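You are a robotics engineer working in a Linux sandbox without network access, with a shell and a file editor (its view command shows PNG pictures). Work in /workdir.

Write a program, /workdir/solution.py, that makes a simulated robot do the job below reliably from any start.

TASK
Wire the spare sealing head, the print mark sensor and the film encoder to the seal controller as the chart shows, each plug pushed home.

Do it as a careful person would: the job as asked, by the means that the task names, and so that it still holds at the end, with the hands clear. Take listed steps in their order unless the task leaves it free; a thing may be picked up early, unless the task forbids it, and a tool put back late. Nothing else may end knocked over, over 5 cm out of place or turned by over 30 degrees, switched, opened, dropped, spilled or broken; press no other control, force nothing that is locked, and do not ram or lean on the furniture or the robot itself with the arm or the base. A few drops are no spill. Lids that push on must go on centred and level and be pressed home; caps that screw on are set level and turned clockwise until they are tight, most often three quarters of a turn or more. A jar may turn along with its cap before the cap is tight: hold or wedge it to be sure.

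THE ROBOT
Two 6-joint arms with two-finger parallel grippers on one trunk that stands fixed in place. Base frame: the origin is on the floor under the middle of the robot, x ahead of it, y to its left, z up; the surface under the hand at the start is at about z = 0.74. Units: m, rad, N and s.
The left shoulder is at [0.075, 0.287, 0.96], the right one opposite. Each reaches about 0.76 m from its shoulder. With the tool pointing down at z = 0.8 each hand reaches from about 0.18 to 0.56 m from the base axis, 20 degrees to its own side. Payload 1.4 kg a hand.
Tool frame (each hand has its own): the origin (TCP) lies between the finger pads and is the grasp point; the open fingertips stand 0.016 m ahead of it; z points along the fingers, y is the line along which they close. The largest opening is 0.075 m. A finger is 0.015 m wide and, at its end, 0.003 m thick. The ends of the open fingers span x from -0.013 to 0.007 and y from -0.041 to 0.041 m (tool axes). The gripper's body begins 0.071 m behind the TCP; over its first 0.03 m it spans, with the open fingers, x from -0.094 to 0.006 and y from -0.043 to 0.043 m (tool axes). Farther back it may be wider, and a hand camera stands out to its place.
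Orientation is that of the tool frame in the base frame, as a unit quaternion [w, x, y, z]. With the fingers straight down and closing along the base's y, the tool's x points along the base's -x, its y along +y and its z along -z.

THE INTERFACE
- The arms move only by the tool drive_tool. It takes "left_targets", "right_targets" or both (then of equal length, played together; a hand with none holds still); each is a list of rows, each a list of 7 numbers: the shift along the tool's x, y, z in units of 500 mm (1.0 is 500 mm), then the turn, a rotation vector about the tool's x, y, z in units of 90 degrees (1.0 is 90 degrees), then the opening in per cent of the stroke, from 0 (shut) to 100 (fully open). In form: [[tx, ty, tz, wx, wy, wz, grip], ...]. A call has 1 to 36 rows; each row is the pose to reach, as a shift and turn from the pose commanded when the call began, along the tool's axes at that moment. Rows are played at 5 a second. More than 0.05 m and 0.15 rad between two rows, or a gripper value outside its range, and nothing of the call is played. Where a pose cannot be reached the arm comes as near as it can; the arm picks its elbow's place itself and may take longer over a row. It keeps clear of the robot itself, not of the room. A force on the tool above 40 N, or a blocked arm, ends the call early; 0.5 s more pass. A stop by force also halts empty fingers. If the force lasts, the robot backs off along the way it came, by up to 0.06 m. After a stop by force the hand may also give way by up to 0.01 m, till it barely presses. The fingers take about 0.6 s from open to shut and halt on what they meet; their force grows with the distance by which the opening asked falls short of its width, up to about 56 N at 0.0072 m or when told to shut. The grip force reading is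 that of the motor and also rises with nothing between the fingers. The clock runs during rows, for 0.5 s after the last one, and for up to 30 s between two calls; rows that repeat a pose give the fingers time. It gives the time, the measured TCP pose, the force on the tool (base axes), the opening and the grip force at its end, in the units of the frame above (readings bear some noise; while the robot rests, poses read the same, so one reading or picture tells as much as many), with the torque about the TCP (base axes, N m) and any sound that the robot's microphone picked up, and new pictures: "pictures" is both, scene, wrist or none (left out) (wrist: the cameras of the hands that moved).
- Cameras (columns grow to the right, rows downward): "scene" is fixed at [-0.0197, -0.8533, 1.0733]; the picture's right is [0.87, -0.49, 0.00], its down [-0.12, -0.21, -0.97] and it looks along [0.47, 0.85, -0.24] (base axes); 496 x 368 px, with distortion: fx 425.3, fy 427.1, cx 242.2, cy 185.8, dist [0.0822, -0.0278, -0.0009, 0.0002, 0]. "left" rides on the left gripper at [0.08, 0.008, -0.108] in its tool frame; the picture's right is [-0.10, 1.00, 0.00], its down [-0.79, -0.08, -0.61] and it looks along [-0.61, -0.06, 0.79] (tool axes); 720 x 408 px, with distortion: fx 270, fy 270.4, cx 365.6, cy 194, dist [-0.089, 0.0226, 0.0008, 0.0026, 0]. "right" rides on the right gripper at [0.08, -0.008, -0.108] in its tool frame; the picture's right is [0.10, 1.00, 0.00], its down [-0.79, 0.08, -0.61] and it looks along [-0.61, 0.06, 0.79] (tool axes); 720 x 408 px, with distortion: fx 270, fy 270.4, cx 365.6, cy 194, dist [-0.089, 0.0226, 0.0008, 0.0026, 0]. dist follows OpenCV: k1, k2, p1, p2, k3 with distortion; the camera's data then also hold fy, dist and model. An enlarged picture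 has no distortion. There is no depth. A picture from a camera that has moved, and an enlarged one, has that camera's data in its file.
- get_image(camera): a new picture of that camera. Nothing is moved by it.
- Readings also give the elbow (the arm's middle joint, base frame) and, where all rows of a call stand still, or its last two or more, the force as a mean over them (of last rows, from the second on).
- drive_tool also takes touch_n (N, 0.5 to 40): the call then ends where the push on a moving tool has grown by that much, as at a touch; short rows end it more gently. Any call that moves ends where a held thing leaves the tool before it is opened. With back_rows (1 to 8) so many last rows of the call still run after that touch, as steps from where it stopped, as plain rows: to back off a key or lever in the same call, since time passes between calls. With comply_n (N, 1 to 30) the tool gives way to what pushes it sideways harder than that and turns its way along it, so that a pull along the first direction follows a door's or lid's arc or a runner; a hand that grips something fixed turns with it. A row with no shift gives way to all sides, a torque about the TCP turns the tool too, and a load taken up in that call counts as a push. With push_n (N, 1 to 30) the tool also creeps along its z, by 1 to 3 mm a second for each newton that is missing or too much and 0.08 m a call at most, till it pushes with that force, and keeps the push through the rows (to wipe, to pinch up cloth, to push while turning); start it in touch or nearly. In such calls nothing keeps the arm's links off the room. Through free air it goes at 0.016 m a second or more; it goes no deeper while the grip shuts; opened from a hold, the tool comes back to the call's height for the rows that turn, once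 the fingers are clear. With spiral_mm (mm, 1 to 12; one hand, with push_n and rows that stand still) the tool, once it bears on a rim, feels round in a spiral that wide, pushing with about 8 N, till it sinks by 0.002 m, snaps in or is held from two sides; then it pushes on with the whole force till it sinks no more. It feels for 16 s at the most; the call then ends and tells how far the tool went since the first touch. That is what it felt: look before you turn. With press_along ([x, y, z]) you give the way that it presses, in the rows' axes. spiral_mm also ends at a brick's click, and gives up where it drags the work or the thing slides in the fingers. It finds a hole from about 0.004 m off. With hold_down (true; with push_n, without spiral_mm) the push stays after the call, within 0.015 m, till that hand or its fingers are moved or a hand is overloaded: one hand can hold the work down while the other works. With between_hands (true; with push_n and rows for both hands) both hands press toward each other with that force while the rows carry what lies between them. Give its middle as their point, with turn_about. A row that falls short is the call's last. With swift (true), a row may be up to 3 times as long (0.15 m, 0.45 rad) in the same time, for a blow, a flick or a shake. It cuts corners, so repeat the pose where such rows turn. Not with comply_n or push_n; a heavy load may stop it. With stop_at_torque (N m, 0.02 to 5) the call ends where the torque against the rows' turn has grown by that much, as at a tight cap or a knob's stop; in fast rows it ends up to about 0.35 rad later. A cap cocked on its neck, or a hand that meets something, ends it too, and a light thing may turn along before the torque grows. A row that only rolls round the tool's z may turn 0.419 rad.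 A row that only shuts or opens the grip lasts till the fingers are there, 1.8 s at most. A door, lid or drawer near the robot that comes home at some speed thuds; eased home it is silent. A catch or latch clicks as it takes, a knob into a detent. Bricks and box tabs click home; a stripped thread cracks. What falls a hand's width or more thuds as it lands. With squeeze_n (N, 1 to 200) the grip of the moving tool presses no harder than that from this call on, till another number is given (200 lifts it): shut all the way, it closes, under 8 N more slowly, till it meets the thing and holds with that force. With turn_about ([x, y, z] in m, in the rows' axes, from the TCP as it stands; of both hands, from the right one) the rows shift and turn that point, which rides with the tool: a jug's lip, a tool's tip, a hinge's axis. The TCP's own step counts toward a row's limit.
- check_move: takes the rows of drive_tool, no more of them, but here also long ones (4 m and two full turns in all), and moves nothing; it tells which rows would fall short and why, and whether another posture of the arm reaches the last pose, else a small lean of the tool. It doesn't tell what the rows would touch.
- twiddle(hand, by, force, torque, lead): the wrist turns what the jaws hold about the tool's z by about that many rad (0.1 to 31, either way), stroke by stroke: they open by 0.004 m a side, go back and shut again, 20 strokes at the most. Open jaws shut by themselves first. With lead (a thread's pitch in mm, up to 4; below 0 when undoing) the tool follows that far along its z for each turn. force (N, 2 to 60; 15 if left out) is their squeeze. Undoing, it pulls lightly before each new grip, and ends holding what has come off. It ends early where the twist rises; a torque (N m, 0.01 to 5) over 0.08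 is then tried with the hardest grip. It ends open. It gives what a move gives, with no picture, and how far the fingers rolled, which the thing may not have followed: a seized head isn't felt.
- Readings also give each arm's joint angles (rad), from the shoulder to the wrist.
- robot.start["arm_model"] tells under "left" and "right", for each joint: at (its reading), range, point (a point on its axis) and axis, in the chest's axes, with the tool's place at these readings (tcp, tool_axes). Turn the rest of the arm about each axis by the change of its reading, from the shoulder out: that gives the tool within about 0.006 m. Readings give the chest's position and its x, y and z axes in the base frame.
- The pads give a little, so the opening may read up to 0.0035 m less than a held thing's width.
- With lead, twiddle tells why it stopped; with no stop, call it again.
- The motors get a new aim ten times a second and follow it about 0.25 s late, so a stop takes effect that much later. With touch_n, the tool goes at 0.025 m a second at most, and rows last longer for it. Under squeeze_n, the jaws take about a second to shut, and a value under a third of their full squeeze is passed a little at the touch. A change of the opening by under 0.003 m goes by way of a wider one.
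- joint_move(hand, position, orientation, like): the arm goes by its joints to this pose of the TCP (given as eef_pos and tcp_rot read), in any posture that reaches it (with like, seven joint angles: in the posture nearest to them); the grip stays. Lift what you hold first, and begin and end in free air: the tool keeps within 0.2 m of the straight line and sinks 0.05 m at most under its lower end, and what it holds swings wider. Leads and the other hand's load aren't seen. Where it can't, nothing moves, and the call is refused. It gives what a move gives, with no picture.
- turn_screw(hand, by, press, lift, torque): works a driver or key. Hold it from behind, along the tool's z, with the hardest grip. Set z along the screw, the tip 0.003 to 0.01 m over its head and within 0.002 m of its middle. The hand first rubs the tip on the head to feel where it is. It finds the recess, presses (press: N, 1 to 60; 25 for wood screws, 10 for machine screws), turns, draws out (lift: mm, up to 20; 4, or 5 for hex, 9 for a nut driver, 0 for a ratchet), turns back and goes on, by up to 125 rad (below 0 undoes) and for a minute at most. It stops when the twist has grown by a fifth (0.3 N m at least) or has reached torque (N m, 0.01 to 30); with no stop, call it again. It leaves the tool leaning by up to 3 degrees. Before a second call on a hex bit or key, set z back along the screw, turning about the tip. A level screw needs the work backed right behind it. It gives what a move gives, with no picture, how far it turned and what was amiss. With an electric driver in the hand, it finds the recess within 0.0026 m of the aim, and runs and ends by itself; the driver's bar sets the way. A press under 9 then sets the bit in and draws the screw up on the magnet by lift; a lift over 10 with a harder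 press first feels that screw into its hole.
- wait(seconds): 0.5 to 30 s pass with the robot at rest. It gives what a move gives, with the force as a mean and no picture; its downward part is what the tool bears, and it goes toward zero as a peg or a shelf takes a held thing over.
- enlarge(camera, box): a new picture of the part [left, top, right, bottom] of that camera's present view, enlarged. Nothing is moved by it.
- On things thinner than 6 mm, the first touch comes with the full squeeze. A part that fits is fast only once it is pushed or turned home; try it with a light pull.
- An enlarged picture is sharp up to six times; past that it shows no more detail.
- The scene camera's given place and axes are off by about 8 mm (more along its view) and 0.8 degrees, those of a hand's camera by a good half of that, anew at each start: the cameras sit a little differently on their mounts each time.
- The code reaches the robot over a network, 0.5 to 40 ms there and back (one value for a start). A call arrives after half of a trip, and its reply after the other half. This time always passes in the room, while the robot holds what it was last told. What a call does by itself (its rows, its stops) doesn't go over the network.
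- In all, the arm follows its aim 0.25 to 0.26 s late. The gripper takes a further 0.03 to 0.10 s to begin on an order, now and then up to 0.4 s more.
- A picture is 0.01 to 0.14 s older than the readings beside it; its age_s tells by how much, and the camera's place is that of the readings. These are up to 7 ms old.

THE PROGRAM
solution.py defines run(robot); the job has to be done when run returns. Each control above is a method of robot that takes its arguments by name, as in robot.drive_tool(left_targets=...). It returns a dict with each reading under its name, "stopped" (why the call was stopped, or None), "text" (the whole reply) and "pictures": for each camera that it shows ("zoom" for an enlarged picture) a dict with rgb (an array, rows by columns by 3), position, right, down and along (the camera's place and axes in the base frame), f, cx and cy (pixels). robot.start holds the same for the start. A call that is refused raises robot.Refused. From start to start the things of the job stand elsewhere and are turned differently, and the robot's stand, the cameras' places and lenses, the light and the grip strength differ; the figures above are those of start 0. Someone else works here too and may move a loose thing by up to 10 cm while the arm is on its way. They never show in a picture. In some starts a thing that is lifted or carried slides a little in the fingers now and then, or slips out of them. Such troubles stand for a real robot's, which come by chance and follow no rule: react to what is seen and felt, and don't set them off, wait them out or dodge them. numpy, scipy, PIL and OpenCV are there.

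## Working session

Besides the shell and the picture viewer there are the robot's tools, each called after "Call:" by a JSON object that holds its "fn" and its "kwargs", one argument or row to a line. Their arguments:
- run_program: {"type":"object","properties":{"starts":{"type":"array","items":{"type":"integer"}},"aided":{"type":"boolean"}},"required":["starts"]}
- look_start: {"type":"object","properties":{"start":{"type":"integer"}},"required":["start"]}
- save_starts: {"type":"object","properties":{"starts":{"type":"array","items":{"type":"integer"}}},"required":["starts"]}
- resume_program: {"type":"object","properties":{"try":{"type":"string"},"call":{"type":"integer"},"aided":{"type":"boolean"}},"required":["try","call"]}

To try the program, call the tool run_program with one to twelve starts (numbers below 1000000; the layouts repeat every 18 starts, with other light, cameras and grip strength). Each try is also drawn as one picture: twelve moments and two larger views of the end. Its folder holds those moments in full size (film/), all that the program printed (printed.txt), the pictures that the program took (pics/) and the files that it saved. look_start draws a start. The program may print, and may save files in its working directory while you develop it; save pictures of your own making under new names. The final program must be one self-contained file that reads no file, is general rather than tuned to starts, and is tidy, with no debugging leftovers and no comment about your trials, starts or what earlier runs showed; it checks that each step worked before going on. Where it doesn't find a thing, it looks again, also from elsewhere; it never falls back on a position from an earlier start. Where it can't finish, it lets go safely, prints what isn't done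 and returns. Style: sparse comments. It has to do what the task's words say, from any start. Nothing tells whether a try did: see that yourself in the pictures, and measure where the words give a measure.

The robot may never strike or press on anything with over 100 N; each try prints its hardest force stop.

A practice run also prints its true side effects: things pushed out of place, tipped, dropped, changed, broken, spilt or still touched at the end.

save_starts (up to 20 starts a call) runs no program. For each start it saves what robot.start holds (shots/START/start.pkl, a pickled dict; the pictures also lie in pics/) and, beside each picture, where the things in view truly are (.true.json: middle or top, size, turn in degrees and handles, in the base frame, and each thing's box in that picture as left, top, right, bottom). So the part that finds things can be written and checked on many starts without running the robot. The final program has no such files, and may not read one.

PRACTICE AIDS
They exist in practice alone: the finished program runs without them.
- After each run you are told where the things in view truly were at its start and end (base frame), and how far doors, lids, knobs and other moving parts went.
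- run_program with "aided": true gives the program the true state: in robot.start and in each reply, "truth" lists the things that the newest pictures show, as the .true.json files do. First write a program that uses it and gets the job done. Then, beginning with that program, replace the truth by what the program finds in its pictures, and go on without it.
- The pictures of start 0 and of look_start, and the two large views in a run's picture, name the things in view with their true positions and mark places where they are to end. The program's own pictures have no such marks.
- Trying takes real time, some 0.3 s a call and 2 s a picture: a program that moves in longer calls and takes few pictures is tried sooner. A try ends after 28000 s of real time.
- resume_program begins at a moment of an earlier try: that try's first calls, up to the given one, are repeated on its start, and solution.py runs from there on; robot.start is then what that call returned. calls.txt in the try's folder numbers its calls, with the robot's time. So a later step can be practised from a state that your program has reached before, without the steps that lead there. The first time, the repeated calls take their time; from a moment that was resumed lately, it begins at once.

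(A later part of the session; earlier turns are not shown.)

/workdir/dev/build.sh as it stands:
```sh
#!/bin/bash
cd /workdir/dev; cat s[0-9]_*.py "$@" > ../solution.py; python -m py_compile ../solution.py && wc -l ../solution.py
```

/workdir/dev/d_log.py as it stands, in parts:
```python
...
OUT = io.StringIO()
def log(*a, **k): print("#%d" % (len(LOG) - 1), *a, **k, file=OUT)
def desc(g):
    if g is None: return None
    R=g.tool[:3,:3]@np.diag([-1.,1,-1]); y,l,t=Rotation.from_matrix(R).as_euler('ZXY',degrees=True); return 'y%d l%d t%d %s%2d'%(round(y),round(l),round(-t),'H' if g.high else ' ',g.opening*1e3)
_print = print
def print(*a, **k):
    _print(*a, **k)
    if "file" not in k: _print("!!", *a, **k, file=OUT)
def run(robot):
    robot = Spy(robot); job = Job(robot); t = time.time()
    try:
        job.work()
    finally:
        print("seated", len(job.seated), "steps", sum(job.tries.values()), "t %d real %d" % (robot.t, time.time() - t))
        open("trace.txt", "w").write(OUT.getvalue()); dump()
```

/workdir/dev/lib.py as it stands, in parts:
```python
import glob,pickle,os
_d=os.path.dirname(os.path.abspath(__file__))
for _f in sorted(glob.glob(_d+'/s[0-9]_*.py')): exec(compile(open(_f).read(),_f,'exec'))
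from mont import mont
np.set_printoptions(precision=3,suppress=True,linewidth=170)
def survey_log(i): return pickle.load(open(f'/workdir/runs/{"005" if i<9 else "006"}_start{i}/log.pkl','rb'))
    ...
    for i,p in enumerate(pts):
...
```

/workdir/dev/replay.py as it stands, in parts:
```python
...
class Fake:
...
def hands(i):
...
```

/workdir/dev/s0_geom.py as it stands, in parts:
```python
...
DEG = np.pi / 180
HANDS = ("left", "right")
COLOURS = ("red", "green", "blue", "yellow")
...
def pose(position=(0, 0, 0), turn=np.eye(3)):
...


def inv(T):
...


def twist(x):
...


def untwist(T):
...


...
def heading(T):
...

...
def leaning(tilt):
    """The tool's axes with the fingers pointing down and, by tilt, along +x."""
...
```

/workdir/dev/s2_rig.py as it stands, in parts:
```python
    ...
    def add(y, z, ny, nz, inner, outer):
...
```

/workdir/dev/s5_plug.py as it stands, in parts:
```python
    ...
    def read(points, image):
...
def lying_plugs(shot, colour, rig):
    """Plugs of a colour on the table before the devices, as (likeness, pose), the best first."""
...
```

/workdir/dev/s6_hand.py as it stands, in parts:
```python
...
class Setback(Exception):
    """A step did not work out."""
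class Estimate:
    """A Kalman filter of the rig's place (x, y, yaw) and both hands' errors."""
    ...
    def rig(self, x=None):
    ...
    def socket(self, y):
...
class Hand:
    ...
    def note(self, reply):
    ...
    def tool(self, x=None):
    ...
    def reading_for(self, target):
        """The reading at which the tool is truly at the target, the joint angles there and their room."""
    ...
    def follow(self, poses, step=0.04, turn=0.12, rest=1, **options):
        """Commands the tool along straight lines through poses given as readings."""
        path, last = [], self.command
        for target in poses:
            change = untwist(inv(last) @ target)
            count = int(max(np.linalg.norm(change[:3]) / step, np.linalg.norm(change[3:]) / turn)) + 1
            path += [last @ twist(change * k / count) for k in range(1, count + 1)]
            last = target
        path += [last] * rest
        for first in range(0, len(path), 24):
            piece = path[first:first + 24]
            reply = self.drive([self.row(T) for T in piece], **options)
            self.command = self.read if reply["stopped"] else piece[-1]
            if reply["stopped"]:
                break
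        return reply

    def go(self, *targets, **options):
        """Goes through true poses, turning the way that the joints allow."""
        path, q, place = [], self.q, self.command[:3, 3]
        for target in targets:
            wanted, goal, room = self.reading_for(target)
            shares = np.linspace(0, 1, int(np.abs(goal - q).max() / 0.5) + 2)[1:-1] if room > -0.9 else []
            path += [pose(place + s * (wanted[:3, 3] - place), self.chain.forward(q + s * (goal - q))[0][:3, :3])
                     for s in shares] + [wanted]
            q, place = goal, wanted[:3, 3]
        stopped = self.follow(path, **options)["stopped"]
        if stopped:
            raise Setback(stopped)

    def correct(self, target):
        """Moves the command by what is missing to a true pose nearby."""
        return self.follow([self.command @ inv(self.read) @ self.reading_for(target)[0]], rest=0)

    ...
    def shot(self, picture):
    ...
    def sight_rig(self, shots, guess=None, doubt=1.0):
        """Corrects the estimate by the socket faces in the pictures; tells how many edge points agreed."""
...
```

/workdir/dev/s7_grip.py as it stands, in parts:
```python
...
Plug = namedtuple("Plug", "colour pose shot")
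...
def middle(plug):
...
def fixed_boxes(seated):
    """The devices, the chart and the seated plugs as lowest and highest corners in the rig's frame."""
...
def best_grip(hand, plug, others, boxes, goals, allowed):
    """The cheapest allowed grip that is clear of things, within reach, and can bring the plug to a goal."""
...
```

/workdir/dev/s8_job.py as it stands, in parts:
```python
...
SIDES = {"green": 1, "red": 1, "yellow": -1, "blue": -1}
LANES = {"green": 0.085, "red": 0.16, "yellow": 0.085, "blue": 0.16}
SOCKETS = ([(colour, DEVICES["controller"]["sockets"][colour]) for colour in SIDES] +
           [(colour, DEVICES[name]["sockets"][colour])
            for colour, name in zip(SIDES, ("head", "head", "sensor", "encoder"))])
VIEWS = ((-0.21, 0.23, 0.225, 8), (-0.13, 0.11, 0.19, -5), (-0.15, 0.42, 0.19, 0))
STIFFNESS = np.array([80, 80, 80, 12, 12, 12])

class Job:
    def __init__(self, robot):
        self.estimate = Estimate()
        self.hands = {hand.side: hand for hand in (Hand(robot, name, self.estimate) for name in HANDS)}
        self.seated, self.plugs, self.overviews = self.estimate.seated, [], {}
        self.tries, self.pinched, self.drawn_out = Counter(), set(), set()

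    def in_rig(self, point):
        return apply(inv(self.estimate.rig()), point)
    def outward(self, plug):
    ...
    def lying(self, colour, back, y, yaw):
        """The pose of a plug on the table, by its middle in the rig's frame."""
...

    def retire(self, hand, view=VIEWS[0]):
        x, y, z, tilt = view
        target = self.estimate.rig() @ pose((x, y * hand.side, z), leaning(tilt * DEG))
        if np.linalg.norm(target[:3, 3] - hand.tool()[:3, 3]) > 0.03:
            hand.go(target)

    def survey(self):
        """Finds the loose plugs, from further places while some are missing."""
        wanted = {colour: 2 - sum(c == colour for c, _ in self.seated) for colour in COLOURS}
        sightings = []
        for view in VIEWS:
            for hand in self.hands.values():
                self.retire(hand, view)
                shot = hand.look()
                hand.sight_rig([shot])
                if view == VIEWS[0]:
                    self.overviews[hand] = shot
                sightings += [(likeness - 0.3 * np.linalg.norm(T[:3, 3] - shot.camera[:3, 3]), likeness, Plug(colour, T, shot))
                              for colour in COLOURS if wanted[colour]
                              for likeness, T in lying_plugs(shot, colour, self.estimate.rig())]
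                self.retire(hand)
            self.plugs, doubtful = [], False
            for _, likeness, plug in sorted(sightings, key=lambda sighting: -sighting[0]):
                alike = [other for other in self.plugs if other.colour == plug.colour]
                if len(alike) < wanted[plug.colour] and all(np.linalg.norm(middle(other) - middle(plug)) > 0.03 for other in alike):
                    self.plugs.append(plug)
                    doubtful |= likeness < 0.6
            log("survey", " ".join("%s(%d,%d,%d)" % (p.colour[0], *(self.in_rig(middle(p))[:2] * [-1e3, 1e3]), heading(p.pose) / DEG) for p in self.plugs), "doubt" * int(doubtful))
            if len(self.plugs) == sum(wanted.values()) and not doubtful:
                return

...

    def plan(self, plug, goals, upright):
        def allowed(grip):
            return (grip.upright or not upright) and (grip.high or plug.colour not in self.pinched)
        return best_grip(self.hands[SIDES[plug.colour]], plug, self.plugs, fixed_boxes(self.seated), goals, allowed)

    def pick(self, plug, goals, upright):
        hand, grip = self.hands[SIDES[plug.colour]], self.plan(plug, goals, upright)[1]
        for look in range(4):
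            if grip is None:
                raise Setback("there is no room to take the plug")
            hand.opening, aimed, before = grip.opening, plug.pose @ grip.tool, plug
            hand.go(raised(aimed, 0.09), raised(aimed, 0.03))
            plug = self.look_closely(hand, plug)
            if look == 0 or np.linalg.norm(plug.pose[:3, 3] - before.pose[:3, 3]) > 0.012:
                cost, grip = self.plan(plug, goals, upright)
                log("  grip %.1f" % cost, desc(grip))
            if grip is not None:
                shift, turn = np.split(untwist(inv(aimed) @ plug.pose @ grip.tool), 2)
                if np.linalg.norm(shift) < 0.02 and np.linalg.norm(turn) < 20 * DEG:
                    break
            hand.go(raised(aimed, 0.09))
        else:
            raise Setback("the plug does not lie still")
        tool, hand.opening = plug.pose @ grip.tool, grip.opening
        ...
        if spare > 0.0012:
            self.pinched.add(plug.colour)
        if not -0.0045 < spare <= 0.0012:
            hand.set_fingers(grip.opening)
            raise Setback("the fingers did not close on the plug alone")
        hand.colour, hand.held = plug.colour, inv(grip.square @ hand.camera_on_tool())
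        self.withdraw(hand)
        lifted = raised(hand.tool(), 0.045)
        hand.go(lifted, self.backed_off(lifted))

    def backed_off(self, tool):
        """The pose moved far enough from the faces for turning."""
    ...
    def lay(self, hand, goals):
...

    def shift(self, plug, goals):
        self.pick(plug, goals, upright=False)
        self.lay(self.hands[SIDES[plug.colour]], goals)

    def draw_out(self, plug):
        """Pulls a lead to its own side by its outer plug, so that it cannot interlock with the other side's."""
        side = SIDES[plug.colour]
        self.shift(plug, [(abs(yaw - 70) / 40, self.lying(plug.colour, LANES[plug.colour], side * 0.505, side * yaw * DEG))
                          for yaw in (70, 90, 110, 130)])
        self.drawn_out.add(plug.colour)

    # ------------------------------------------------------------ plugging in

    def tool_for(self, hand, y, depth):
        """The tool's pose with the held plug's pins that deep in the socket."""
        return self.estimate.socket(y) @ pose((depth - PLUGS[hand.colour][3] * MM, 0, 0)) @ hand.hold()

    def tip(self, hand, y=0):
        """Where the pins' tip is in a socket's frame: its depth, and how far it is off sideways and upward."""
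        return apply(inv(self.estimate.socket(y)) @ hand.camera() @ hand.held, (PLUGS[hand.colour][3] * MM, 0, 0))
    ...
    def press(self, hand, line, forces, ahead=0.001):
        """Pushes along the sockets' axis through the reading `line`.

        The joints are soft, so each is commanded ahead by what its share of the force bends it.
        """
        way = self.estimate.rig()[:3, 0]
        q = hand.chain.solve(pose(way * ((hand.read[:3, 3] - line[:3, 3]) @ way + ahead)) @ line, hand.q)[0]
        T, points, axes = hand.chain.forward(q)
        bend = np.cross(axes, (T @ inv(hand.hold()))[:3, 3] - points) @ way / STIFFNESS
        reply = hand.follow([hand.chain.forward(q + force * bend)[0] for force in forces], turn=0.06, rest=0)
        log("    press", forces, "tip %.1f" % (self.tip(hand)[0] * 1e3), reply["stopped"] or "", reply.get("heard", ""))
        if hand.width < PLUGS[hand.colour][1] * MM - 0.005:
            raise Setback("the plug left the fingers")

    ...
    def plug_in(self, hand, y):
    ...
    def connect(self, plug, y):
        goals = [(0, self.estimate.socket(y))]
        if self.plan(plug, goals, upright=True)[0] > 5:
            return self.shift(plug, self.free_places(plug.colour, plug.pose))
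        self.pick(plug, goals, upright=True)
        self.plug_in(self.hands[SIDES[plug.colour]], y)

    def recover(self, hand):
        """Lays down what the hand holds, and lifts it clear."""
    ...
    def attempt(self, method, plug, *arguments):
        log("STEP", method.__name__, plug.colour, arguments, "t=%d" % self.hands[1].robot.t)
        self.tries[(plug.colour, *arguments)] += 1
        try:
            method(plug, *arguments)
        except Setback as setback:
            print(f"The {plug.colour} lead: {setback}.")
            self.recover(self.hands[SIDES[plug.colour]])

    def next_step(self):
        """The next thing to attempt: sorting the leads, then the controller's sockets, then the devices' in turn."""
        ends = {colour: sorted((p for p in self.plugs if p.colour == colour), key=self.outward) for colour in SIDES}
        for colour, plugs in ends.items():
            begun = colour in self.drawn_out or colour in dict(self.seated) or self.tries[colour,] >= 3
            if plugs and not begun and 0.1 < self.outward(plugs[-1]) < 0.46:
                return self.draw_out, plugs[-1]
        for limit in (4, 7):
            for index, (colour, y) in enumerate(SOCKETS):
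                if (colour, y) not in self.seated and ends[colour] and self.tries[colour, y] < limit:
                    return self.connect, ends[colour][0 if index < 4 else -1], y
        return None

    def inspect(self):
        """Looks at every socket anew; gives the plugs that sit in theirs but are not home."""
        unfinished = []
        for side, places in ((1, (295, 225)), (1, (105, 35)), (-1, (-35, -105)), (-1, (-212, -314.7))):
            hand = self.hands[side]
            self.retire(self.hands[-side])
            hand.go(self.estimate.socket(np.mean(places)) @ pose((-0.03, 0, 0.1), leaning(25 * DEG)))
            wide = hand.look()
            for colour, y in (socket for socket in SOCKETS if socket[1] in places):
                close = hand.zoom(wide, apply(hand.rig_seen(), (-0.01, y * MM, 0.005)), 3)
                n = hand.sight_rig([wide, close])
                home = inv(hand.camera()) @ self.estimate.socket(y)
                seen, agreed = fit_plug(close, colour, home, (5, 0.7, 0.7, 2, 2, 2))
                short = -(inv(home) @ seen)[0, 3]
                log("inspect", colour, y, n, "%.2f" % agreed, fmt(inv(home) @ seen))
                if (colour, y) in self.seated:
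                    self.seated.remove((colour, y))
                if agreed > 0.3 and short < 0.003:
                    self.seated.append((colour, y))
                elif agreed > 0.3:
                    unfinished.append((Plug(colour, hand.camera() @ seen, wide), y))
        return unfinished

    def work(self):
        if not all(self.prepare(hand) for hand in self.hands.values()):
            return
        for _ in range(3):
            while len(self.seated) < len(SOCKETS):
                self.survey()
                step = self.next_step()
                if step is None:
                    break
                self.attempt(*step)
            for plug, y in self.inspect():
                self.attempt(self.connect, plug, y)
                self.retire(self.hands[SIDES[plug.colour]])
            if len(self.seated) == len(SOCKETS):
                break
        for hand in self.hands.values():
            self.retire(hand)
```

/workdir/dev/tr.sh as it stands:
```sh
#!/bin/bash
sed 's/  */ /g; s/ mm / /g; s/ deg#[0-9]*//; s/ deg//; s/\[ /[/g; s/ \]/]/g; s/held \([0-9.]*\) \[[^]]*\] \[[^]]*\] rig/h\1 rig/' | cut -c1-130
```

```bash
cd /workdir/runs; sed -n 1,62p 015_start4/trace.txt | ../dev/tr.sh; echo; grep -a "survey\|STEP\|grip\|!!" 015_start7/trace.txt | head -40 | ../dev/tr.sh
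```

```text
#18 survey b(213,204,96) r(185,286,96) b(178,-250,-84) g(55,270,90) g(43,-185,-96) r(139,-167,-84) y(33,-367,-84) y(29,86,84) 
#18 STEP draw_out green () t=31
#21 close 0.64 1 [-1.8 7. -0.1] [-0.7 0.8 4.7]
#21 grip 0.0 y0 l0 t30 32
#22 down miss [-1.1 1.1 -2.2]
#24 width -1.1
#31 survey b(214,202,96) r(187,284,96) b(178,-250,-84) g(92,48,-102) r(139,-167,-84) g(81,504,78) y(41,-190,-78) y(34,252,66) 
#31 STEP draw_out red () t=54
#34 close 0.81 1 [0.8 1.1 -0.1] [0.2 0. 1.8]
#34 grip 0.0 y0 l0 t30 50
#35 down miss [0.2 0.4 -0.9]
#36 width -1.0
#43 survey b(214,202,96) b(178,-249,-84) y(32,251,59) r(161,49,-78) g(93,45,-102) y(40,-191,-78) g(81,503,78) r(156,502,72) 
#43 STEP draw_out yellow () t=79
#46 close 0.89 1 [-2.7 2. -0.3] [0.3 0.2 -3.8]
#46 grip 0.4 y12 l0 t30 34
#47 down miss [-2.6 -0.6 -3.8]
#49 width -0.9
#56 survey b(214,202,96) g(88,189,90) y(72,-55,72) b(178,-249,-84) g(132,-261,-114) r(161,49,-78) y(89,-504,-72) r(157,500,72) 
#56 STEP draw_out blue () t=107
#59 close 0.88 1 [-1.2 -1.1 -0.5] [0.6 0.8 0.4]
#59 grip 0.4 y12 l0 t30 35
#60 down miss [-0.7 0.2 -2.]
#61 width -1.0
#68 survey b(153,-506,-66) b(209,-54,90) g(131,-261,-114) y(73,-55,72) g(88,189,90) r(161,49,-78) y(88,-504,-72) r(156,501,72) 
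#68 STEP connect green (105,) t=131
#71 close 0.82 1 [-0.7 2.4 -1.7] [0.4 0.7 2.2]
#71 grip 0.5 y0 l9 t30 32
#72 down miss [18.5 -116.8 -125.6]
#74 width -16.0
!! The green lead: the fingers did not close on the plug alone.
#80 survey b(153,-506,-66) g(130,-261,-114) b(209,-54,90) y(89,-504,-72) y(78,-58,84) g(88,190,84) r(162,50,-78) 
#86 survey g(130,-263,-108) b(210,-57,96) b(153,-506,-66) y(88,-506,-72) y(72,-56,72) g(88,192,90) r(164,50,-84) 
#93 survey b(155,-503,-66) y(89,-504,-72) g(130,-262,-108) b(209,-57,96) y(72,-56,72) g(88,193,90) r(164,50,-84) 
#93 STEP connect green (105,) t=186
#95 close 0.18 0 [-1.2 -0.9 -0.6] [-0.2 0.1 -0.2]
!! The green lead: the plug is not where it was seen.
#99 survey b(153,-506,-66) b(209,-54,90) g(131,-261,-114) y(73,-55,72) y(89,-504,-72) r(161,49,-78) g(88,191,84) 
#105 survey y(73,-55,78) b(210,-55,96) g(130,-262,-114) b(153,-506,-66) y(89,-506,-72) r(161,50,-78) g(88,188,84) 
#111 survey y(73,-55,78) y(89,-504,-72) b(210,-55,96) g(130,-262,-114) b(155,-502,-66) r(161,50,-78) g(88,188,84) 
#111 STEP connect green (105,) t=230
#114 close 0.63 0 [-3. 0.3 -0.5] [1.7 0.7 1.2]
#114 grip 0.3 y0 l9 t30 32
#116 down miss [316. -243. -275.6]
#118 width -16.0
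!! The green lead: the fingers did not close on the plug alone.
#124 survey b(153,-506,-66) b(209,-54,90) y(89,-505,-72) y(73,-55,78) g(132,-261,-114) r(161,50,-78) g(88,190,84) 
#130 survey y(73,-55,78) b(210,-55,96) g(130,-261,-114) b(153,-506,-66) y(89,-506,-72) g(88,192,90) r(164,50,-84) 
#136 survey y(73,-55,78) y(89,-503,-72) b(155,-502,-66) b(210,-55,96) g(130,-261,-114) g(88,192,90) r(164,50,-84) 
#136 STEP connect green (105,) t=279
#138 close 0.00 0 [0. 0. -0.] [0. 0. 0.]
!! The green lead: the plug is not where it was seen.
#143 survey b(153,-506,-66) b(209,-55,90) y(73,-55,78) y(88,-505,-72) g(131,-261,-114) g(88,191,84) r(162,51,-78) 
#150 survey y(73,-55,78) g(131,-260,-114) b(210,-56,96) b(153,-506,-66) y(88,-505,-72) g(88,192,90) r(160,50,-78) 
#157 survey y(73,-55,78) g(131,-260,-114) b(210,-56,96) b(155,-502,-66) y(89,-504,-72) g(88,192,90) r(160,50,-78) 
#157 STEP connect red (35,) t=321
#160 close 0.00 0 [-0. -0. -0.] [0. 0. 0.]
!! The red lead: the plug is not where it was seen.
#164 survey b(153,-506,-66) b(209,-53,90) g(130,-261,-114) y(73,-55,78) y(89,-505,-72) g(88,192,84) r(159,52,-72) 
#170 survey y(73,-56,78) g(132,-261,-114) b(210,-55,96) b(153,-506,-66) y(89,-506,-72) g(88,192,90) r(164,49,-84) 
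#176 survey y(73,-56,78) b(155,-502,-66) y(89,-503,-72) g(132,-261,-114) b(210,-55,96) g(88,192,90) r(164,49,-84) 
#176 STEP connect red (35,) t=359

#18 survey y(125,161,90) y(107,-295,-84) b(106,262,90) g(45,173,84) r(145,-118,-90) r(117,336,72) g(45,-280,-90) b(36,-187,-72) 
#18 STEP draw_out green () t=31
#21 grip 0.6 y-12 l0 t30 35
#31 survey y(141,159,90) y(107,-295,-84) b(112,287,72) r(147,-118,-96) g(90,512,78) g(42,61,-78) r(124,336,90) b(11,33,-102) 
#31 STEP draw_out red () t=54
#34 grip 0.9 y0 l0 t30 H50
#43 survey y(107,-295,-84) y(147,157,96) r(161,56,-84) g(80,206,-72) b(9,30,-78) r(156,514,72) b(185,435,96) g(88,647,66) 
#43 STEP draw_out yellow () t=79
#46 grip 0.0 y0 l0 t30 31
#56 survey y(130,-56,84) b(182,431,108) y(85,-508,-72) r(169,45,-102) g(80,205,-72) b(10,29,-78) r(156,500,84) g(88,647,66) 
#56 STEP connect green (105,) t=107
#59 grip 0.9 y0 l0 t30 H32
#87 survey y(130,-56,84) b(182,430,108) y(85,-508,-72) r(169,45,-102) g(115,492,78) r(157,499,84) b(11,31,-72) 
#87 STEP connect red (35,) t=144
#90 grip 0.0 y0 l0 t30 50
#114 survey y(130,-56,84) b(184,427,108) g(115,490,78) y(85,-508,-72) r(153,412,78) 
#120 survey y(131,-55,90) b(183,427,108) y(85,-510,-72) g(115,491,78) r(153,412,78) 
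#126 survey y(130,-55,90) b(184,428,108) g(116,489,78) y(88,-505,-72) r(152,412,78) b(11,32,-72) 
#126 STEP connect yellow (-105,) t=217
#129 grip 0.0 y0 l0 t30 31
#163 survey b(183,427,108) y(92,-483,-72) g(115,490,78) r(153,412,78) 
#169 survey b(183,427,108) y(92,-483,-72) g(115,491,78) r(153,412,78) 
#175 survey b(183,427,108) g(116,488,78) y(93,-480,-72) r(151,411,78) b(12,31,-72) 
#175 STEP connect blue (-35,) t=287
!! The blue lead: there is no room to take the plug.
#178 survey b(185,426,108) y(92,-483,-72) g(115,490,78) r(153,412,78) 
#184 survey b(185,426,108) y(92,-483,-72) g(115,492,78) r(153,412,78) 
#190 survey b(183,427,108) g(116,488,78) y(95,-481,-72) r(151,411,78) b(12,34,-66) 
#190 STEP connect blue (-35,) t=347
!! The blue lead: there is no room to take the plug.
#192 survey b(183,427,108) y(92,-483,-72) g(115,489,78) r(153,412,78) 
#198 survey b(183,427,108) y(92,-483,-72) g(115,489,78) r(153,412,78) 
#204 survey b(183,427,108) g(115,488,78) y(93,-480,-72) r(151,411,78) b(12,30,-72) 
#204 STEP connect blue (-35,) t=408
!! The blue lead: there is no room to take the plug.
#206 survey b(183,427,108) y(92,-483,-72) g(115,490,78) r(151,411,78) 
#212 survey b(183,427,108) y(92,-483,-72) g(115,492,78) r(151,411,78) 
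#218 survey b(183,426,108) g(115,488,78) y(93,-480,-72) r(153,411,84) b(12,33,-72) doubt
#218 STEP connect blue (-35,) t=460
!! The blue lead: there is no room to take the plug.
```

```bash
cd /workdir/runs && grep -a -m1 -B26 "does not go in" 015_start4/trace.txt | ../dev/tr.sh; echo ---7; grep -a -m1 -B9 "sits badly" 015_start7/trace.txt | ../dev/tr.sh;  grep -a -m1 -B16 "does not go in" 015_start7/trace.txt | ../dev/tr.sh; echo ---8; grep -a -m1 -B7 "sits badly" 015_start8/trace.txt | ../dev/tr.sh; grep -a inspect 015_start[187]/trace.txt | ../dev/tr.sh | cut -c 22- | head -24
```

```text
#224 survey y(73,-56,78) g(130,-262,-114) b(210,-55,96) b(153,-506,-66) y(88,-506,-72) g(88,192,90) r(164,49,-84) 
#230 survey y(73,-56,78) y(89,-503,-72) b(155,-502,-66) g(130,-262,-114) b(210,-55,96) g(88,192,90) r(164,49,-84) 
#230 STEP connect yellow (-105,) t=447
#233 close 0.88 1 [-2. 0.4 0.4] [0.4 0.5 -0.]
#233 grip 0.9 y0 l0 t30 H31
#234 down miss [2.1 16.1 -10.9]
#236 width -1.2
#239 held 0.59 [3.8 0.1 1.1] [0.5 0.3 0.1] hold [-29.8 0.2 14.7] [-0.5 -0.3 -0.2] room 8.9
#242 h0.53 rig 673 tip [-24.1 -18. 10.3] [0. -1.6 0.4]
#242 hold [-29.9 0.1 14.7] [-0.6 -0.6 -0.5] room 9.0
#246 h0.60 rig 573 tip [-3.3 0.4 0.6] [-0.2 -0.4 0.3]
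#248 press [3.5] tip 1.7 
#249 press [6] tip 2.1 
#250 press [9] tip 2.8 
#254 h0.55 rig 653 tip [-18.9 -19. 9.8] [0.6 -0.7 0.1]
#254 hold [-30. 0.1 14.6] [-0.7 -1.9 -0.6] room 9.7
#260 h0.61 rig 579 tip [-4.3 0.7 0.6] [-0.2 -0.5 0.2]
#262 press [3.5] tip 1.6 
#263 press [6] tip 2.3 
#264 press [9] tip 2.9 
#268 h0.55 rig 655 tip [-20.3 -16.9 10.6] [0.6 -1.6 0.4]
#268 hold [-30.2 0.1 14.6] [-0.7 -2.3 -0.6] room 10.1
#272 h0.62 rig 574 tip [-5.3 -0.5 -0.3] [-0.2 -0.2 0.1]
#274 press [3.5] tip 1.3 
#275 press [6] tip 1.8 
#276 press [9] tip 2.7 
!! The yellow lead: the plug does not go in.
---7
#220 survey b(183,427,108) y(92,-483,-72) g(115,490,78) r(153,412,78) 
#226 survey b(183,427,108) y(92,-483,-72) g(115,490,78) r(153,412,78) 
#232 survey b(183,426,108) g(115,488,78) y(92,-482,-72) r(151,411,78) b(15,34,-72) doubt
#232 STEP connect green (225,) t=511
#235 close 0.82 1 [2.4 1.3 -0.7] [-0.3 -0.1 1.8]
#235 grip 0.0 y0 l0 t30 32
#236 down miss [0.1 -24.1 -10.5]
#238 width -0.7
#241 held 0.70 [-4. -0.2 1.1] [1. -0.1 -1.1] hold [-22. -0. 10.3] [-1. 0.1 1.1] room 0.2
!! The green lead: the plug sits badly in the fingers.
#281 press [3.5] tip 0.8 
#282 press [6] tip 1.3 
#283 press [9] tip 2.0 
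#287 h0.64 rig 437 tip [-23.6 24.2 13.5] [-0.3 -2.9 -0.2]
#287 hold [-23.4 -0.1 9.1] [0.6 -8.6 -0.6] room 6.1
#290 h0.74 rig 330 tip [-6.2 0.6 1.7] [0. 0.1 -0.2]
#294 h0.75 rig 373 tip [-3.7 0.1 0.7] [0.2 -0.1 0.1]
#296 press [3.5] tip 0.8 
#297 press [6] tip 1.1 
#298 press [9] tip 1.8 
#302 h0.68 rig 440 tip [-23.8 23.5 13.2] [-0.4 -2.9 -0.2]
#302 hold [-23.4 -0.1 9.1] [0.6 -8.6 -0.4] room 6.2
#306 h0.71 rig 383 tip [-5. -0. 0.2] [0.1 0.1 -0.1]
#308 press [3.5] tip 0.3 
#309 press [6] tip 1.0 
#310 press [9] tip 1.4 
!! The green lead: the plug does not go in.
---8
#172 survey r(161,335,59) y(79,-490,-72) b(65,-67,78) b(154,-508,-84) g(86,482,72) 
#172 STEP connect blue (-35,) t=268
#175 close 0.84 1 [-2.6 1.3 -0.2] [-0.3 0.8 1.4]
#175 grip 3.4 y-12 l-27 t30 29
#176 down miss [-0.9 0.1 -1.9]
#177 width -0.2
#180 held 0.49 [-1.3 2.2 -2.5] [9.2 -2.6 3.8] hold [-23.9 2.2 18.2] [-9.3 2.7 -3.8] room 1.4
!! The blue lead: the plug sits badly in the fingers.
#300 inspect green 225 472 0.86 [0.3 0.1 -0.3] [-0.5 0.5 -0.]
#301 inspect red 295 467 0.83 [0. 0.1 -0.2] [0. 0.3 0.1]
#304 inspect green 105 575 0.92 [0.1 0. -0.2] [0.7 -0.3 0.2]
#305 inspect red 35 618 0.84 [0.2 0.2 -0.3] [-0.3 0.4 0.]
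#309 inspect yellow -105 574 0.92 [0.2 0.1 -0.2] [-0.2 0.4 -0.1]
#310 inspect blue -35 560 0.92 [0.2 0.1 -0.5] [0.6 0.6 0.4]
#313 inspect yellow -212 464 0.91 [-0.2 0.2 -0.1] [1.3 -0.2 0.]
#314 inspect blue -314.7 432 0.95 [0.2 -0.1 -0.5] [-1.3 -0.9 -0.3]
#802 inspect green 225 630 0.04 [-0. 0. -0.] [-0. -0.1 -0.1]
#803 inspect red 295 615 0.23 [16.2 0.1 0.4] [-0.2 0.4 -0.1]
#806 inspect green 105 668 0.78 [0.2 0.5 -0.4] [-0.4 -0.1 0.1]
#807 inspect red 35 749 0.94 [0.3 0.1 -0.5] [-0.2 0.4 -0.4]
#811 inspect yellow -105 687 0.95 [0.2 0.1 -0.2] [-0.5 -0. -0.2]
#812 inspect blue -35 698 0.04 [2.1 0.1 0.1] [-0. 0.3 -0.6]
#815 inspect yellow -212 543 0.91 [-0.2 0.2 0.] [1.2 -0.1 0.4]
#816 inspect blue -314.7 520 0.11 [-1.1 -0.2 0.] [0. 0. 0.2]
#834 inspect green 225 630 0.04 [-0.2 0. -0.] [-0. -0.1 -0.1]
#835 inspect red 295 616 0.23 [16.3 -0. 0.4] [-0.1 0. -0.]
#838 inspect green 105 675 0.81 [0.2 0.5 -0.4] [-0.4 -0.1 0.1]
#839 inspect red 35 749 0.94 [0.3 0.1 -0.4] [-0.1 0.4 -0.5]
#843 inspect yellow -105 710 0.95 [0.2 0.1 -0.1] [-0.5 0.1 -0.2]
#844 inspect blue -35 721 0.03 [1.6 0.1 0.1] [-0. 0.3 -0.6]
#847 inspect yellow -212 552 0.91 [-0.2 0.2 0.] [1. -0.1 0.4]
#848 inspect blue -314.7 531 0.11 [-1.1 -0.1 0.] [0.1 -0. 0.1]
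```

```bash
cd /workdir/dev && cat > t21.py <<'E'
from replay import *
import sys,re
L=pickle.load(open(f'/workdir/runs/{sys.argv[1]}/log.pkl','rb'))
est=Estimate(); Hs={h:Hand(Fake(L[0][2]),h,est) for h in HANDS}; last={h:0 for h in HANDS}; shown=0
for k,(n,a,r) in enumerate(L):
    if n!='drive_tool': continue
    for h,H in Hs.items():
        if h+'_targets' in a:
            row=np.array(a[h+'_targets'][-1]); H.note(r)
            H.command=H.read if r['stopped'] else H.command@twist(np.r_[row[:3]*.5,row[3:6]*np.pi/2])
            e=np.linalg.norm(H.command[:3,3]-H.read[:3,3])
            extra=[l for l in r['text'].split('\n') if not re.match(r'(left_|right_|time|chest|heard)',l)]
            if len(a[h+'_targets'])>4 and abs(e-last[h])>0.008 and e>0.012 and shown<int(sys.argv[2]):
                shown+=1; print(k,h,'%.0f'%(e*1e3),np.round(H.q/DEG),extra,[x for x in r if not re.match(r'(left_|right_|time|chest)',x)])
            if len(a[h+'_targets'])>4: last[h]=e
print(np.round(H.chain.limits.T/DEG))
E
python t21.py 015_start7 4; python t21.py 015_start4 3; python t21.py 015_start1 3
```

```text
115 left 30 [25. 34. 62. 88. 89. 27.] ['left hand out of reach, approached as far as the arm can: row 4 (row 4: joint 4 at its end (1 is at the shoulder); short by 0.029 m and 0.052 rad)', "left joints allow a turn about the tool's z of: [0.349, -1.571]"] ['stopped', 'text', 'left hand out of reach, approached as far as the arm can', "left joints allow a turn about the tool's z of", 'pictures']
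246 left 32 [ 12.  -5. 103.  73.  92.  14.] ["left joints allow a turn about the tool's z of: [2.443, -1.92]"] ['stopped', 'text', "left joints allow a turn about the tool's z of", 'pictures']
[[-148.  -88.    2.  -88.    2. -118.]
 [ 173.  118.  175.   88.  178.  118.]]
69 left 150 [ 54.  35.  80.  41.  76. -33.] ['left hand out of reach, approached as far as the arm can: row 14 (row 14: the arm would meet the other arm; short by 0.005 m and 0.017 rad)', "left joints allow a turn about the tool's z of: [0.0, -2.618]"] ['stopped', 'text', 'left hand out of reach, approached as far as the arm can', "left joints allow a turn about the tool's z of", 'pictures']
72 left 171 [ 54.  36.  80.  41.  76. -32.] ['left hand out of reach, approached as far as the arm can: row 1 (row 1: the arm would meet the other arm; short by 0.001 m and 0.07 rad)', "left joints allow a turn about the tool's z of: [0.0, -2.618]"] ['stopped', 'text', 'left hand out of reach, approached as far as the arm can', "left joints allow a turn about the tool's z of", 'pictures']
73 left 339 [ 54.  36.  80.  41.  76. -32.] ['left hand out of reach, approached as far as the arm can: row 1 (row 1: the arm would meet the other arm; short by 0.034 m and 0.087 rad)', "left joints allow a turn about the tool's z of: [0.0, -2.618]"] ['stopped', 'text', 'left hand out of reach, approached as far as the arm can', "left joints allow a turn about the tool's z of", 'pictures']
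[[-148.  -88.    2.  -88.    2. -118.]
 [ 173.  118.  175.   88.  178.  118.]]
[[-148.  -88.    2.  -88.    2. -118.]
 [ 173.  118.  175.   88.  178.  118.]]
```

```bash
cd /workdir/dev && python - <<'E'
def edit(f):
    global s,name
    name=f; s=open(f).read()
def save(): open(name,'w').write(s)
def sub(a,b):
    global s
    assert a in s,a; s=s.replace(a,b)
def between(a,b,new):
    global s
    i=s.index(a); j=s.index(b,i) if b else len(s); s=s[:i]+new+s[j:]
edit('s6_hand.py')
sub('''            self.command = self.read if reply["stopped"] else piece[-1]
            if reply["stopped"]:
                break
        return reply
''','''            shift, turn = np.split(untwist(inv(self.read) @ piece[-1]), 2)
            short = "out of reach" in reply["text"] and (np.linalg.norm(shift) > 0.006 or np.linalg.norm(turn) > 0.03)
            trouble = reply["stopped"] or ("the place is out of reach" if short else None)
            self.command = self.read if trouble else piece[-1]
            if trouble:
                log("   trouble", [l for l in reply["text"].split("\\n") if "reach" in l or "stopped" in l])
                break
        return trouble
''')
sub('''        """Commands the tool along straight lines through poses given as readings."""''','''        """Commands the tool along straight lines through poses given as readings; tells what stopped it."""''')
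sub('''        stopped = self.follow(path, **options)["stopped"]
        if stopped:
            raise Setback(stopped)
''','''        trouble = self.follow(path, **options)
        if trouble:
            raise Setback(trouble)
''')
sub('''        return self.follow([self.command @ inv(self.read)''','''        self.follow([self.command @ inv(self.read)''')
save()
edit('s8_job.py')
between('LANES =','SOCKETS =','')
sub('''VIEWS = ((-0.21, 0.23, 0.225, 8), (-0.13, 0.11, 0.19, -5), (-0.15, 0.42, 0.19, 0))
''','''# Places of a hand in the rig's frame: x, y to its own side, z, and the tilt in degrees.
VIEWS = ((-0.21, 0.23, 0.225, 8), (-0.12, 0.11, 0.15, 3), (-0.14, 0.4, 0.15, 3))
ASIDE = (-0.19, 0.56, 0.19, 10)
''')
sub('''        self.tries, self.pinched, self.drawn_out = Counter(), set(), set()
''','''        self.tries, self.pinched, self.drawn_out = Counter(), set(), set()
        self.busy = self.hands[1]
''')
between('    def retire(','    def survey(','''    def retire(self, hand, view=VIEWS[0]):
        x, y, z, tilt = view
        for lower in (0, 0.015, 0.03, 0.045, 0.06):
            target = self.estimate.rig() @ pose((x, y * hand.side, z - lower), leaning(tilt * DEG))
            if hand.reading_for(target)[2] > 2 * DEG:
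                break
        if np.linalg.norm(target[:3, 3] - hand.tool()[:3, 3]) > 0.03:
            hand.go(target)

''')
sub('''                              for likeness, T in lying_plugs(shot, colour, self.estimate.rig())]
                self.retire(hand)
''','''                              for likeness, T in lying_plugs(shot, colour, self.estimate.rig())]
                self.retire(hand)
''')
between('    def plan(','        for look in range(4):','''    def plan(self, plug, goals, upright, hand):
        def allowed(grip):
            return (grip.upright or not upright) and (grip.high or plug.colour not in self.pinched)
        return best_grip(hand, plug, self.plugs, fixed_boxes(self.seated), goals, allowed)

    def choose_hand(self, plug, goals, upright):
        """The cost, grip and hand for a plug: the hand of the lead's side unless the other does much better."""
        own, other = self.hands[SIDES[plug.colour]], self.hands[-SIDES[plug.colour]]
        cost, grip = self.plan(plug, goals, upright, own)
        if cost > 1.2:
            other_cost, other_grip = self.plan(plug, goals, upright, other)
            if other_cost + 0.6 < cost:
                return other_cost, other_grip, other
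        return cost, grip, own

    def pick(self, plug, goals, upright):
        _, grip, hand = self.choose_hand(plug, goals, upright)
        self.busy = hand
        if hand.side != SIDES[plug.colour] or self.outward(plug) < 0:
            self.retire(self.hands[-hand.side], ASIDE)
''')
sub('''cost, grip = self.plan(plug, goals, upright)
                log("  grip %.1f" % cost, desc(grip))''','''cost, grip = self.plan(plug, goals, upright, hand)
                log("  grip %.1f" % cost, hand.name, desc(grip))''')
sub('''        hand.go(lifted, self.backed_off(lifted))
''','''        hand.go(lifted, self.backed_off(lifted))
        return hand
''')
between('    def shift(','    # ------------------------------------------------------------ plugging in','''    def shift(self, plug, goals):
        self.lay(self.pick(plug, goals, upright=False), goals)

    def draw_out(self, plug):
        """Pulls a lead by its outer plug out from under the wired ones, so that the two cannot interlock."""
        side = SIDES[plug.colour]
        beside = [p for p in self.plugs if SIDES[p.colour] == side and p.colour != plug.colour]
        other = max(beside, key=self.outward, default=plug)
        lane = 0.085 if self.in_rig(middle(plug))[0] > self.in_rig(middle(other))[0] else 0.16
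        if self.outward(other) > 0.45:
            lane = 0.085 if self.in_rig(middle(other))[0] < -0.12 else 0.16
        self.shift(plug, [(abs(yaw - 70) / 40, self.lying(plug.colour, lane, side * 0.535, side * yaw * DEG))
                          for yaw in (70, 90, 110, 130)])
        self.drawn_out.add(plug.colour)

''')
sub('''        reply = hand.follow([hand.chain''','''        hand.follow([hand.chain''')
sub(''', reply["stopped"] or "", reply.get("heard", ""))''',''', "snap" * hand.snapped)''')
sub('''        if self.plan(plug, goals, upright=True)[0] > 5:''','''        if self.choose_hand(plug, goals, upright=True)[0] > 5:''')
sub('''        self.pick(plug, goals, upright=True)
        self.plug_in(self.hands[SIDES[plug.colour]], y)
''','''        self.plug_in(self.pick(plug, goals, upright=True), y)
''')
sub('''            self.recover(self.hands[SIDES[plug.colour]])
''','''            self.recover(self.busy)
        self.retire(self.busy)
''')
between('    def next_step(','    def inspect(','''    def steps(self, side):
        """What is left to do for the two leads of a side, in its order."""
        ends = {colour: sorted((p for p in self.plugs if p.colour == colour), key=self.outward)
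                for colour in SIDES if SIDES[colour] == side}
        outer = sorted((plugs[-1] for plugs in ends.values() if plugs), key=self.outward, reverse=True)
        if any(SIDES[colour] != side for colour, _ in self.seated):
            yield from ((self.draw_out, plug) for plug in outer
                        if plug.colour not in self.drawn_out | set(dict(self.seated)) and -0.1 < self.outward(plug) < 0.49)
        inner = [(ends[colour][0], y) for colour, y in SOCKETS[:4] if ends.get(colour) and (colour, y) not in self.seated]
        yield from ((self.connect, *step) for step in sorted(inner, key=lambda step: -self.in_rig(middle(step[0]))[0]))
        yield from ((self.connect, ends[colour][-1], y) for colour, y in SOCKETS[4:]
                    if ends.get(colour) and (colour, y) not in self.seated)

    def next_step(self):
        steps = [*self.steps(1), *self.steps(-1)]
        return next((step for limit in (3, 6) for step in steps if self.tries[(step[1].colour, *step[2:])] < limit), None)

''')
sub('''                self.retire(self.hands[SIDES[plug.colour]])
''','')
save()
edit('d_log.py')
sub('''    if "file" not in k: _print("!!", *a, **k, file=OUT)
''','''    if "file" not in k:
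        _print("!!", *a, **k, file=OUT)
        if OUT.getvalue().count("!!") == CAP: raise Enough()
CAP = 4
class Enough(Exception): pass
''')
sub('''    finally:
        print("seated"''','''    except Enough: pass
    finally:
        _print("seated"''')
save()
E
./build.sh d_log.py; cat > t22.py <<'E'
from replay import *
import lib
lib.log=lambda *a,**k:None
for i in range(18):
    L,est,Hs=hands(i); job=Job(Fake(L[0][2])); job.estimate=est; job.seated=est.seated; job.hands={h.side:h for h in Hs.values()}; found={}
    for h,H in Hs.items():
        s=H.shot(L[1][2]['pictures'][h]); H.sight_rig([s]); job.overviews[H]=s
        for c in COLOURS:
            for lk,P in lying_plugs(s,c,est.rig()):
                k=c,1 if heading(P)>0 else -1
                if lk>found.get(k,(0,))[0]: found[k]=(lk,Plug(c,P,s))
    job.plugs=[f[1] for f in found.values()]; txt=''
    for st in list(job.steps(1))[:2]:
        c,g,H=job.choose_hand(st[1],[(0,est.socket(st[2]))],True)
        R=g.tool[:3,:3]@np.diag([-1.,1,-1]) if g else np.eye(3); y,l,t=Rotation.from_matrix(R).as_euler('ZXY',degrees=True)
        txt+=' | %s %.1f %s y%d l%d %s'%(st[1].colour[0],c,H.name[0],round(y),round(l),'H'*g.high if g else None)
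    rooms=[int(H.reading_for(est.rig()@pose((x,y*H.side,z),leaning(t*DEG)))[2]/DEG) for H in Hs.values() for x,y,z,t in VIEWS+(ASIDE,)]
    print(i,txt,rooms)
E
python t22.py
```

```text
1339 ../solution.py
0  | g 0.7 l y0 l0  | r 0.0 l y0 l0  [11, 15, 24, 20, 11, 20, 20, 9]
1  | g 0.6 l y0 l9  | r 0.1 l y0 l0  [14, 20, 28, 23, 13, 24, 24, 14]
2  | g 0.7 l y0 l0  | r 0.0 l y0 l0  [15, 27, 28, 19, 13, 18, 26, 20]
3  | g 0.8 l y0 l9  | r 0.4 l y0 l0  [13, 23, 25, 16, 13, 19, 26, 21]
4  | g 0.9 l y12 l9  | r 0.0 l y0 l0  [12, 22, 24, 15, 9, 13, 21, 16]
5  | g 0.3 r y0 l0  | r 0.0 l y0 l0  [13, 13, 21, 15, 16, 19, 24, 18]
6  | g 0.0 r y0 l0  | r 0.9 l y0 l0 H [14, 14, 28, 24, 16, 30, 27, 12]
7  | g 0.3 r y0 l9  | r 0.0 l y0 l0  [11, 11, 19, 14, 15, 19, 24, 17]
8  | g 1.2 r y0 l9 H | r 0.0 r y0 l0  [15, 15, 29, 25, 13, 24, 21, 5]
9  | g 0.0 l y0 l0  | r 0.0 l y0 l0  [12, 15, 24, 20, 14, 25, 25, 15]
10  | g 0.0 l y0 l0  | r 0.0 l y0 l0  [7, 14, 16, 7, 15, 22, 28, 23]
11  | g 0.5 l y0 l9  | r 0.0 l y0 l0  [13, 21, 26, 19, 10, 17, 21, 14]
12  | g 0.7 r y12 l0  | r 0.0 l y0 l0  [10, 5, 20, 17, 13, 19, 19, 9]
13  | g 0.5 l y0 l9  | r 0.0 l y0 l0  [10, 11, 14, 6, 16, 17, 26, 22]
14  | g 0.7 r y12 l9  | r 0.0 l y0 l0  [15, 13, 25, 22, 14, 19, 20, 10]
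15  | g 0.0 r y0 l0  | r 1.3 l y12 l0 H [13, 10, 23, 21, 14, 20, 20, 10]
16  | g 0.0 l y0 l0  | r 0.0 l y0 l0  [14, 25, 26, 17, 13, 18, 26, 20]
17  | g 0.3 l y0 l9  | r 0.0 l y0 l0  [13, 16, 19, 11, 10, 7, 19, 15]
```

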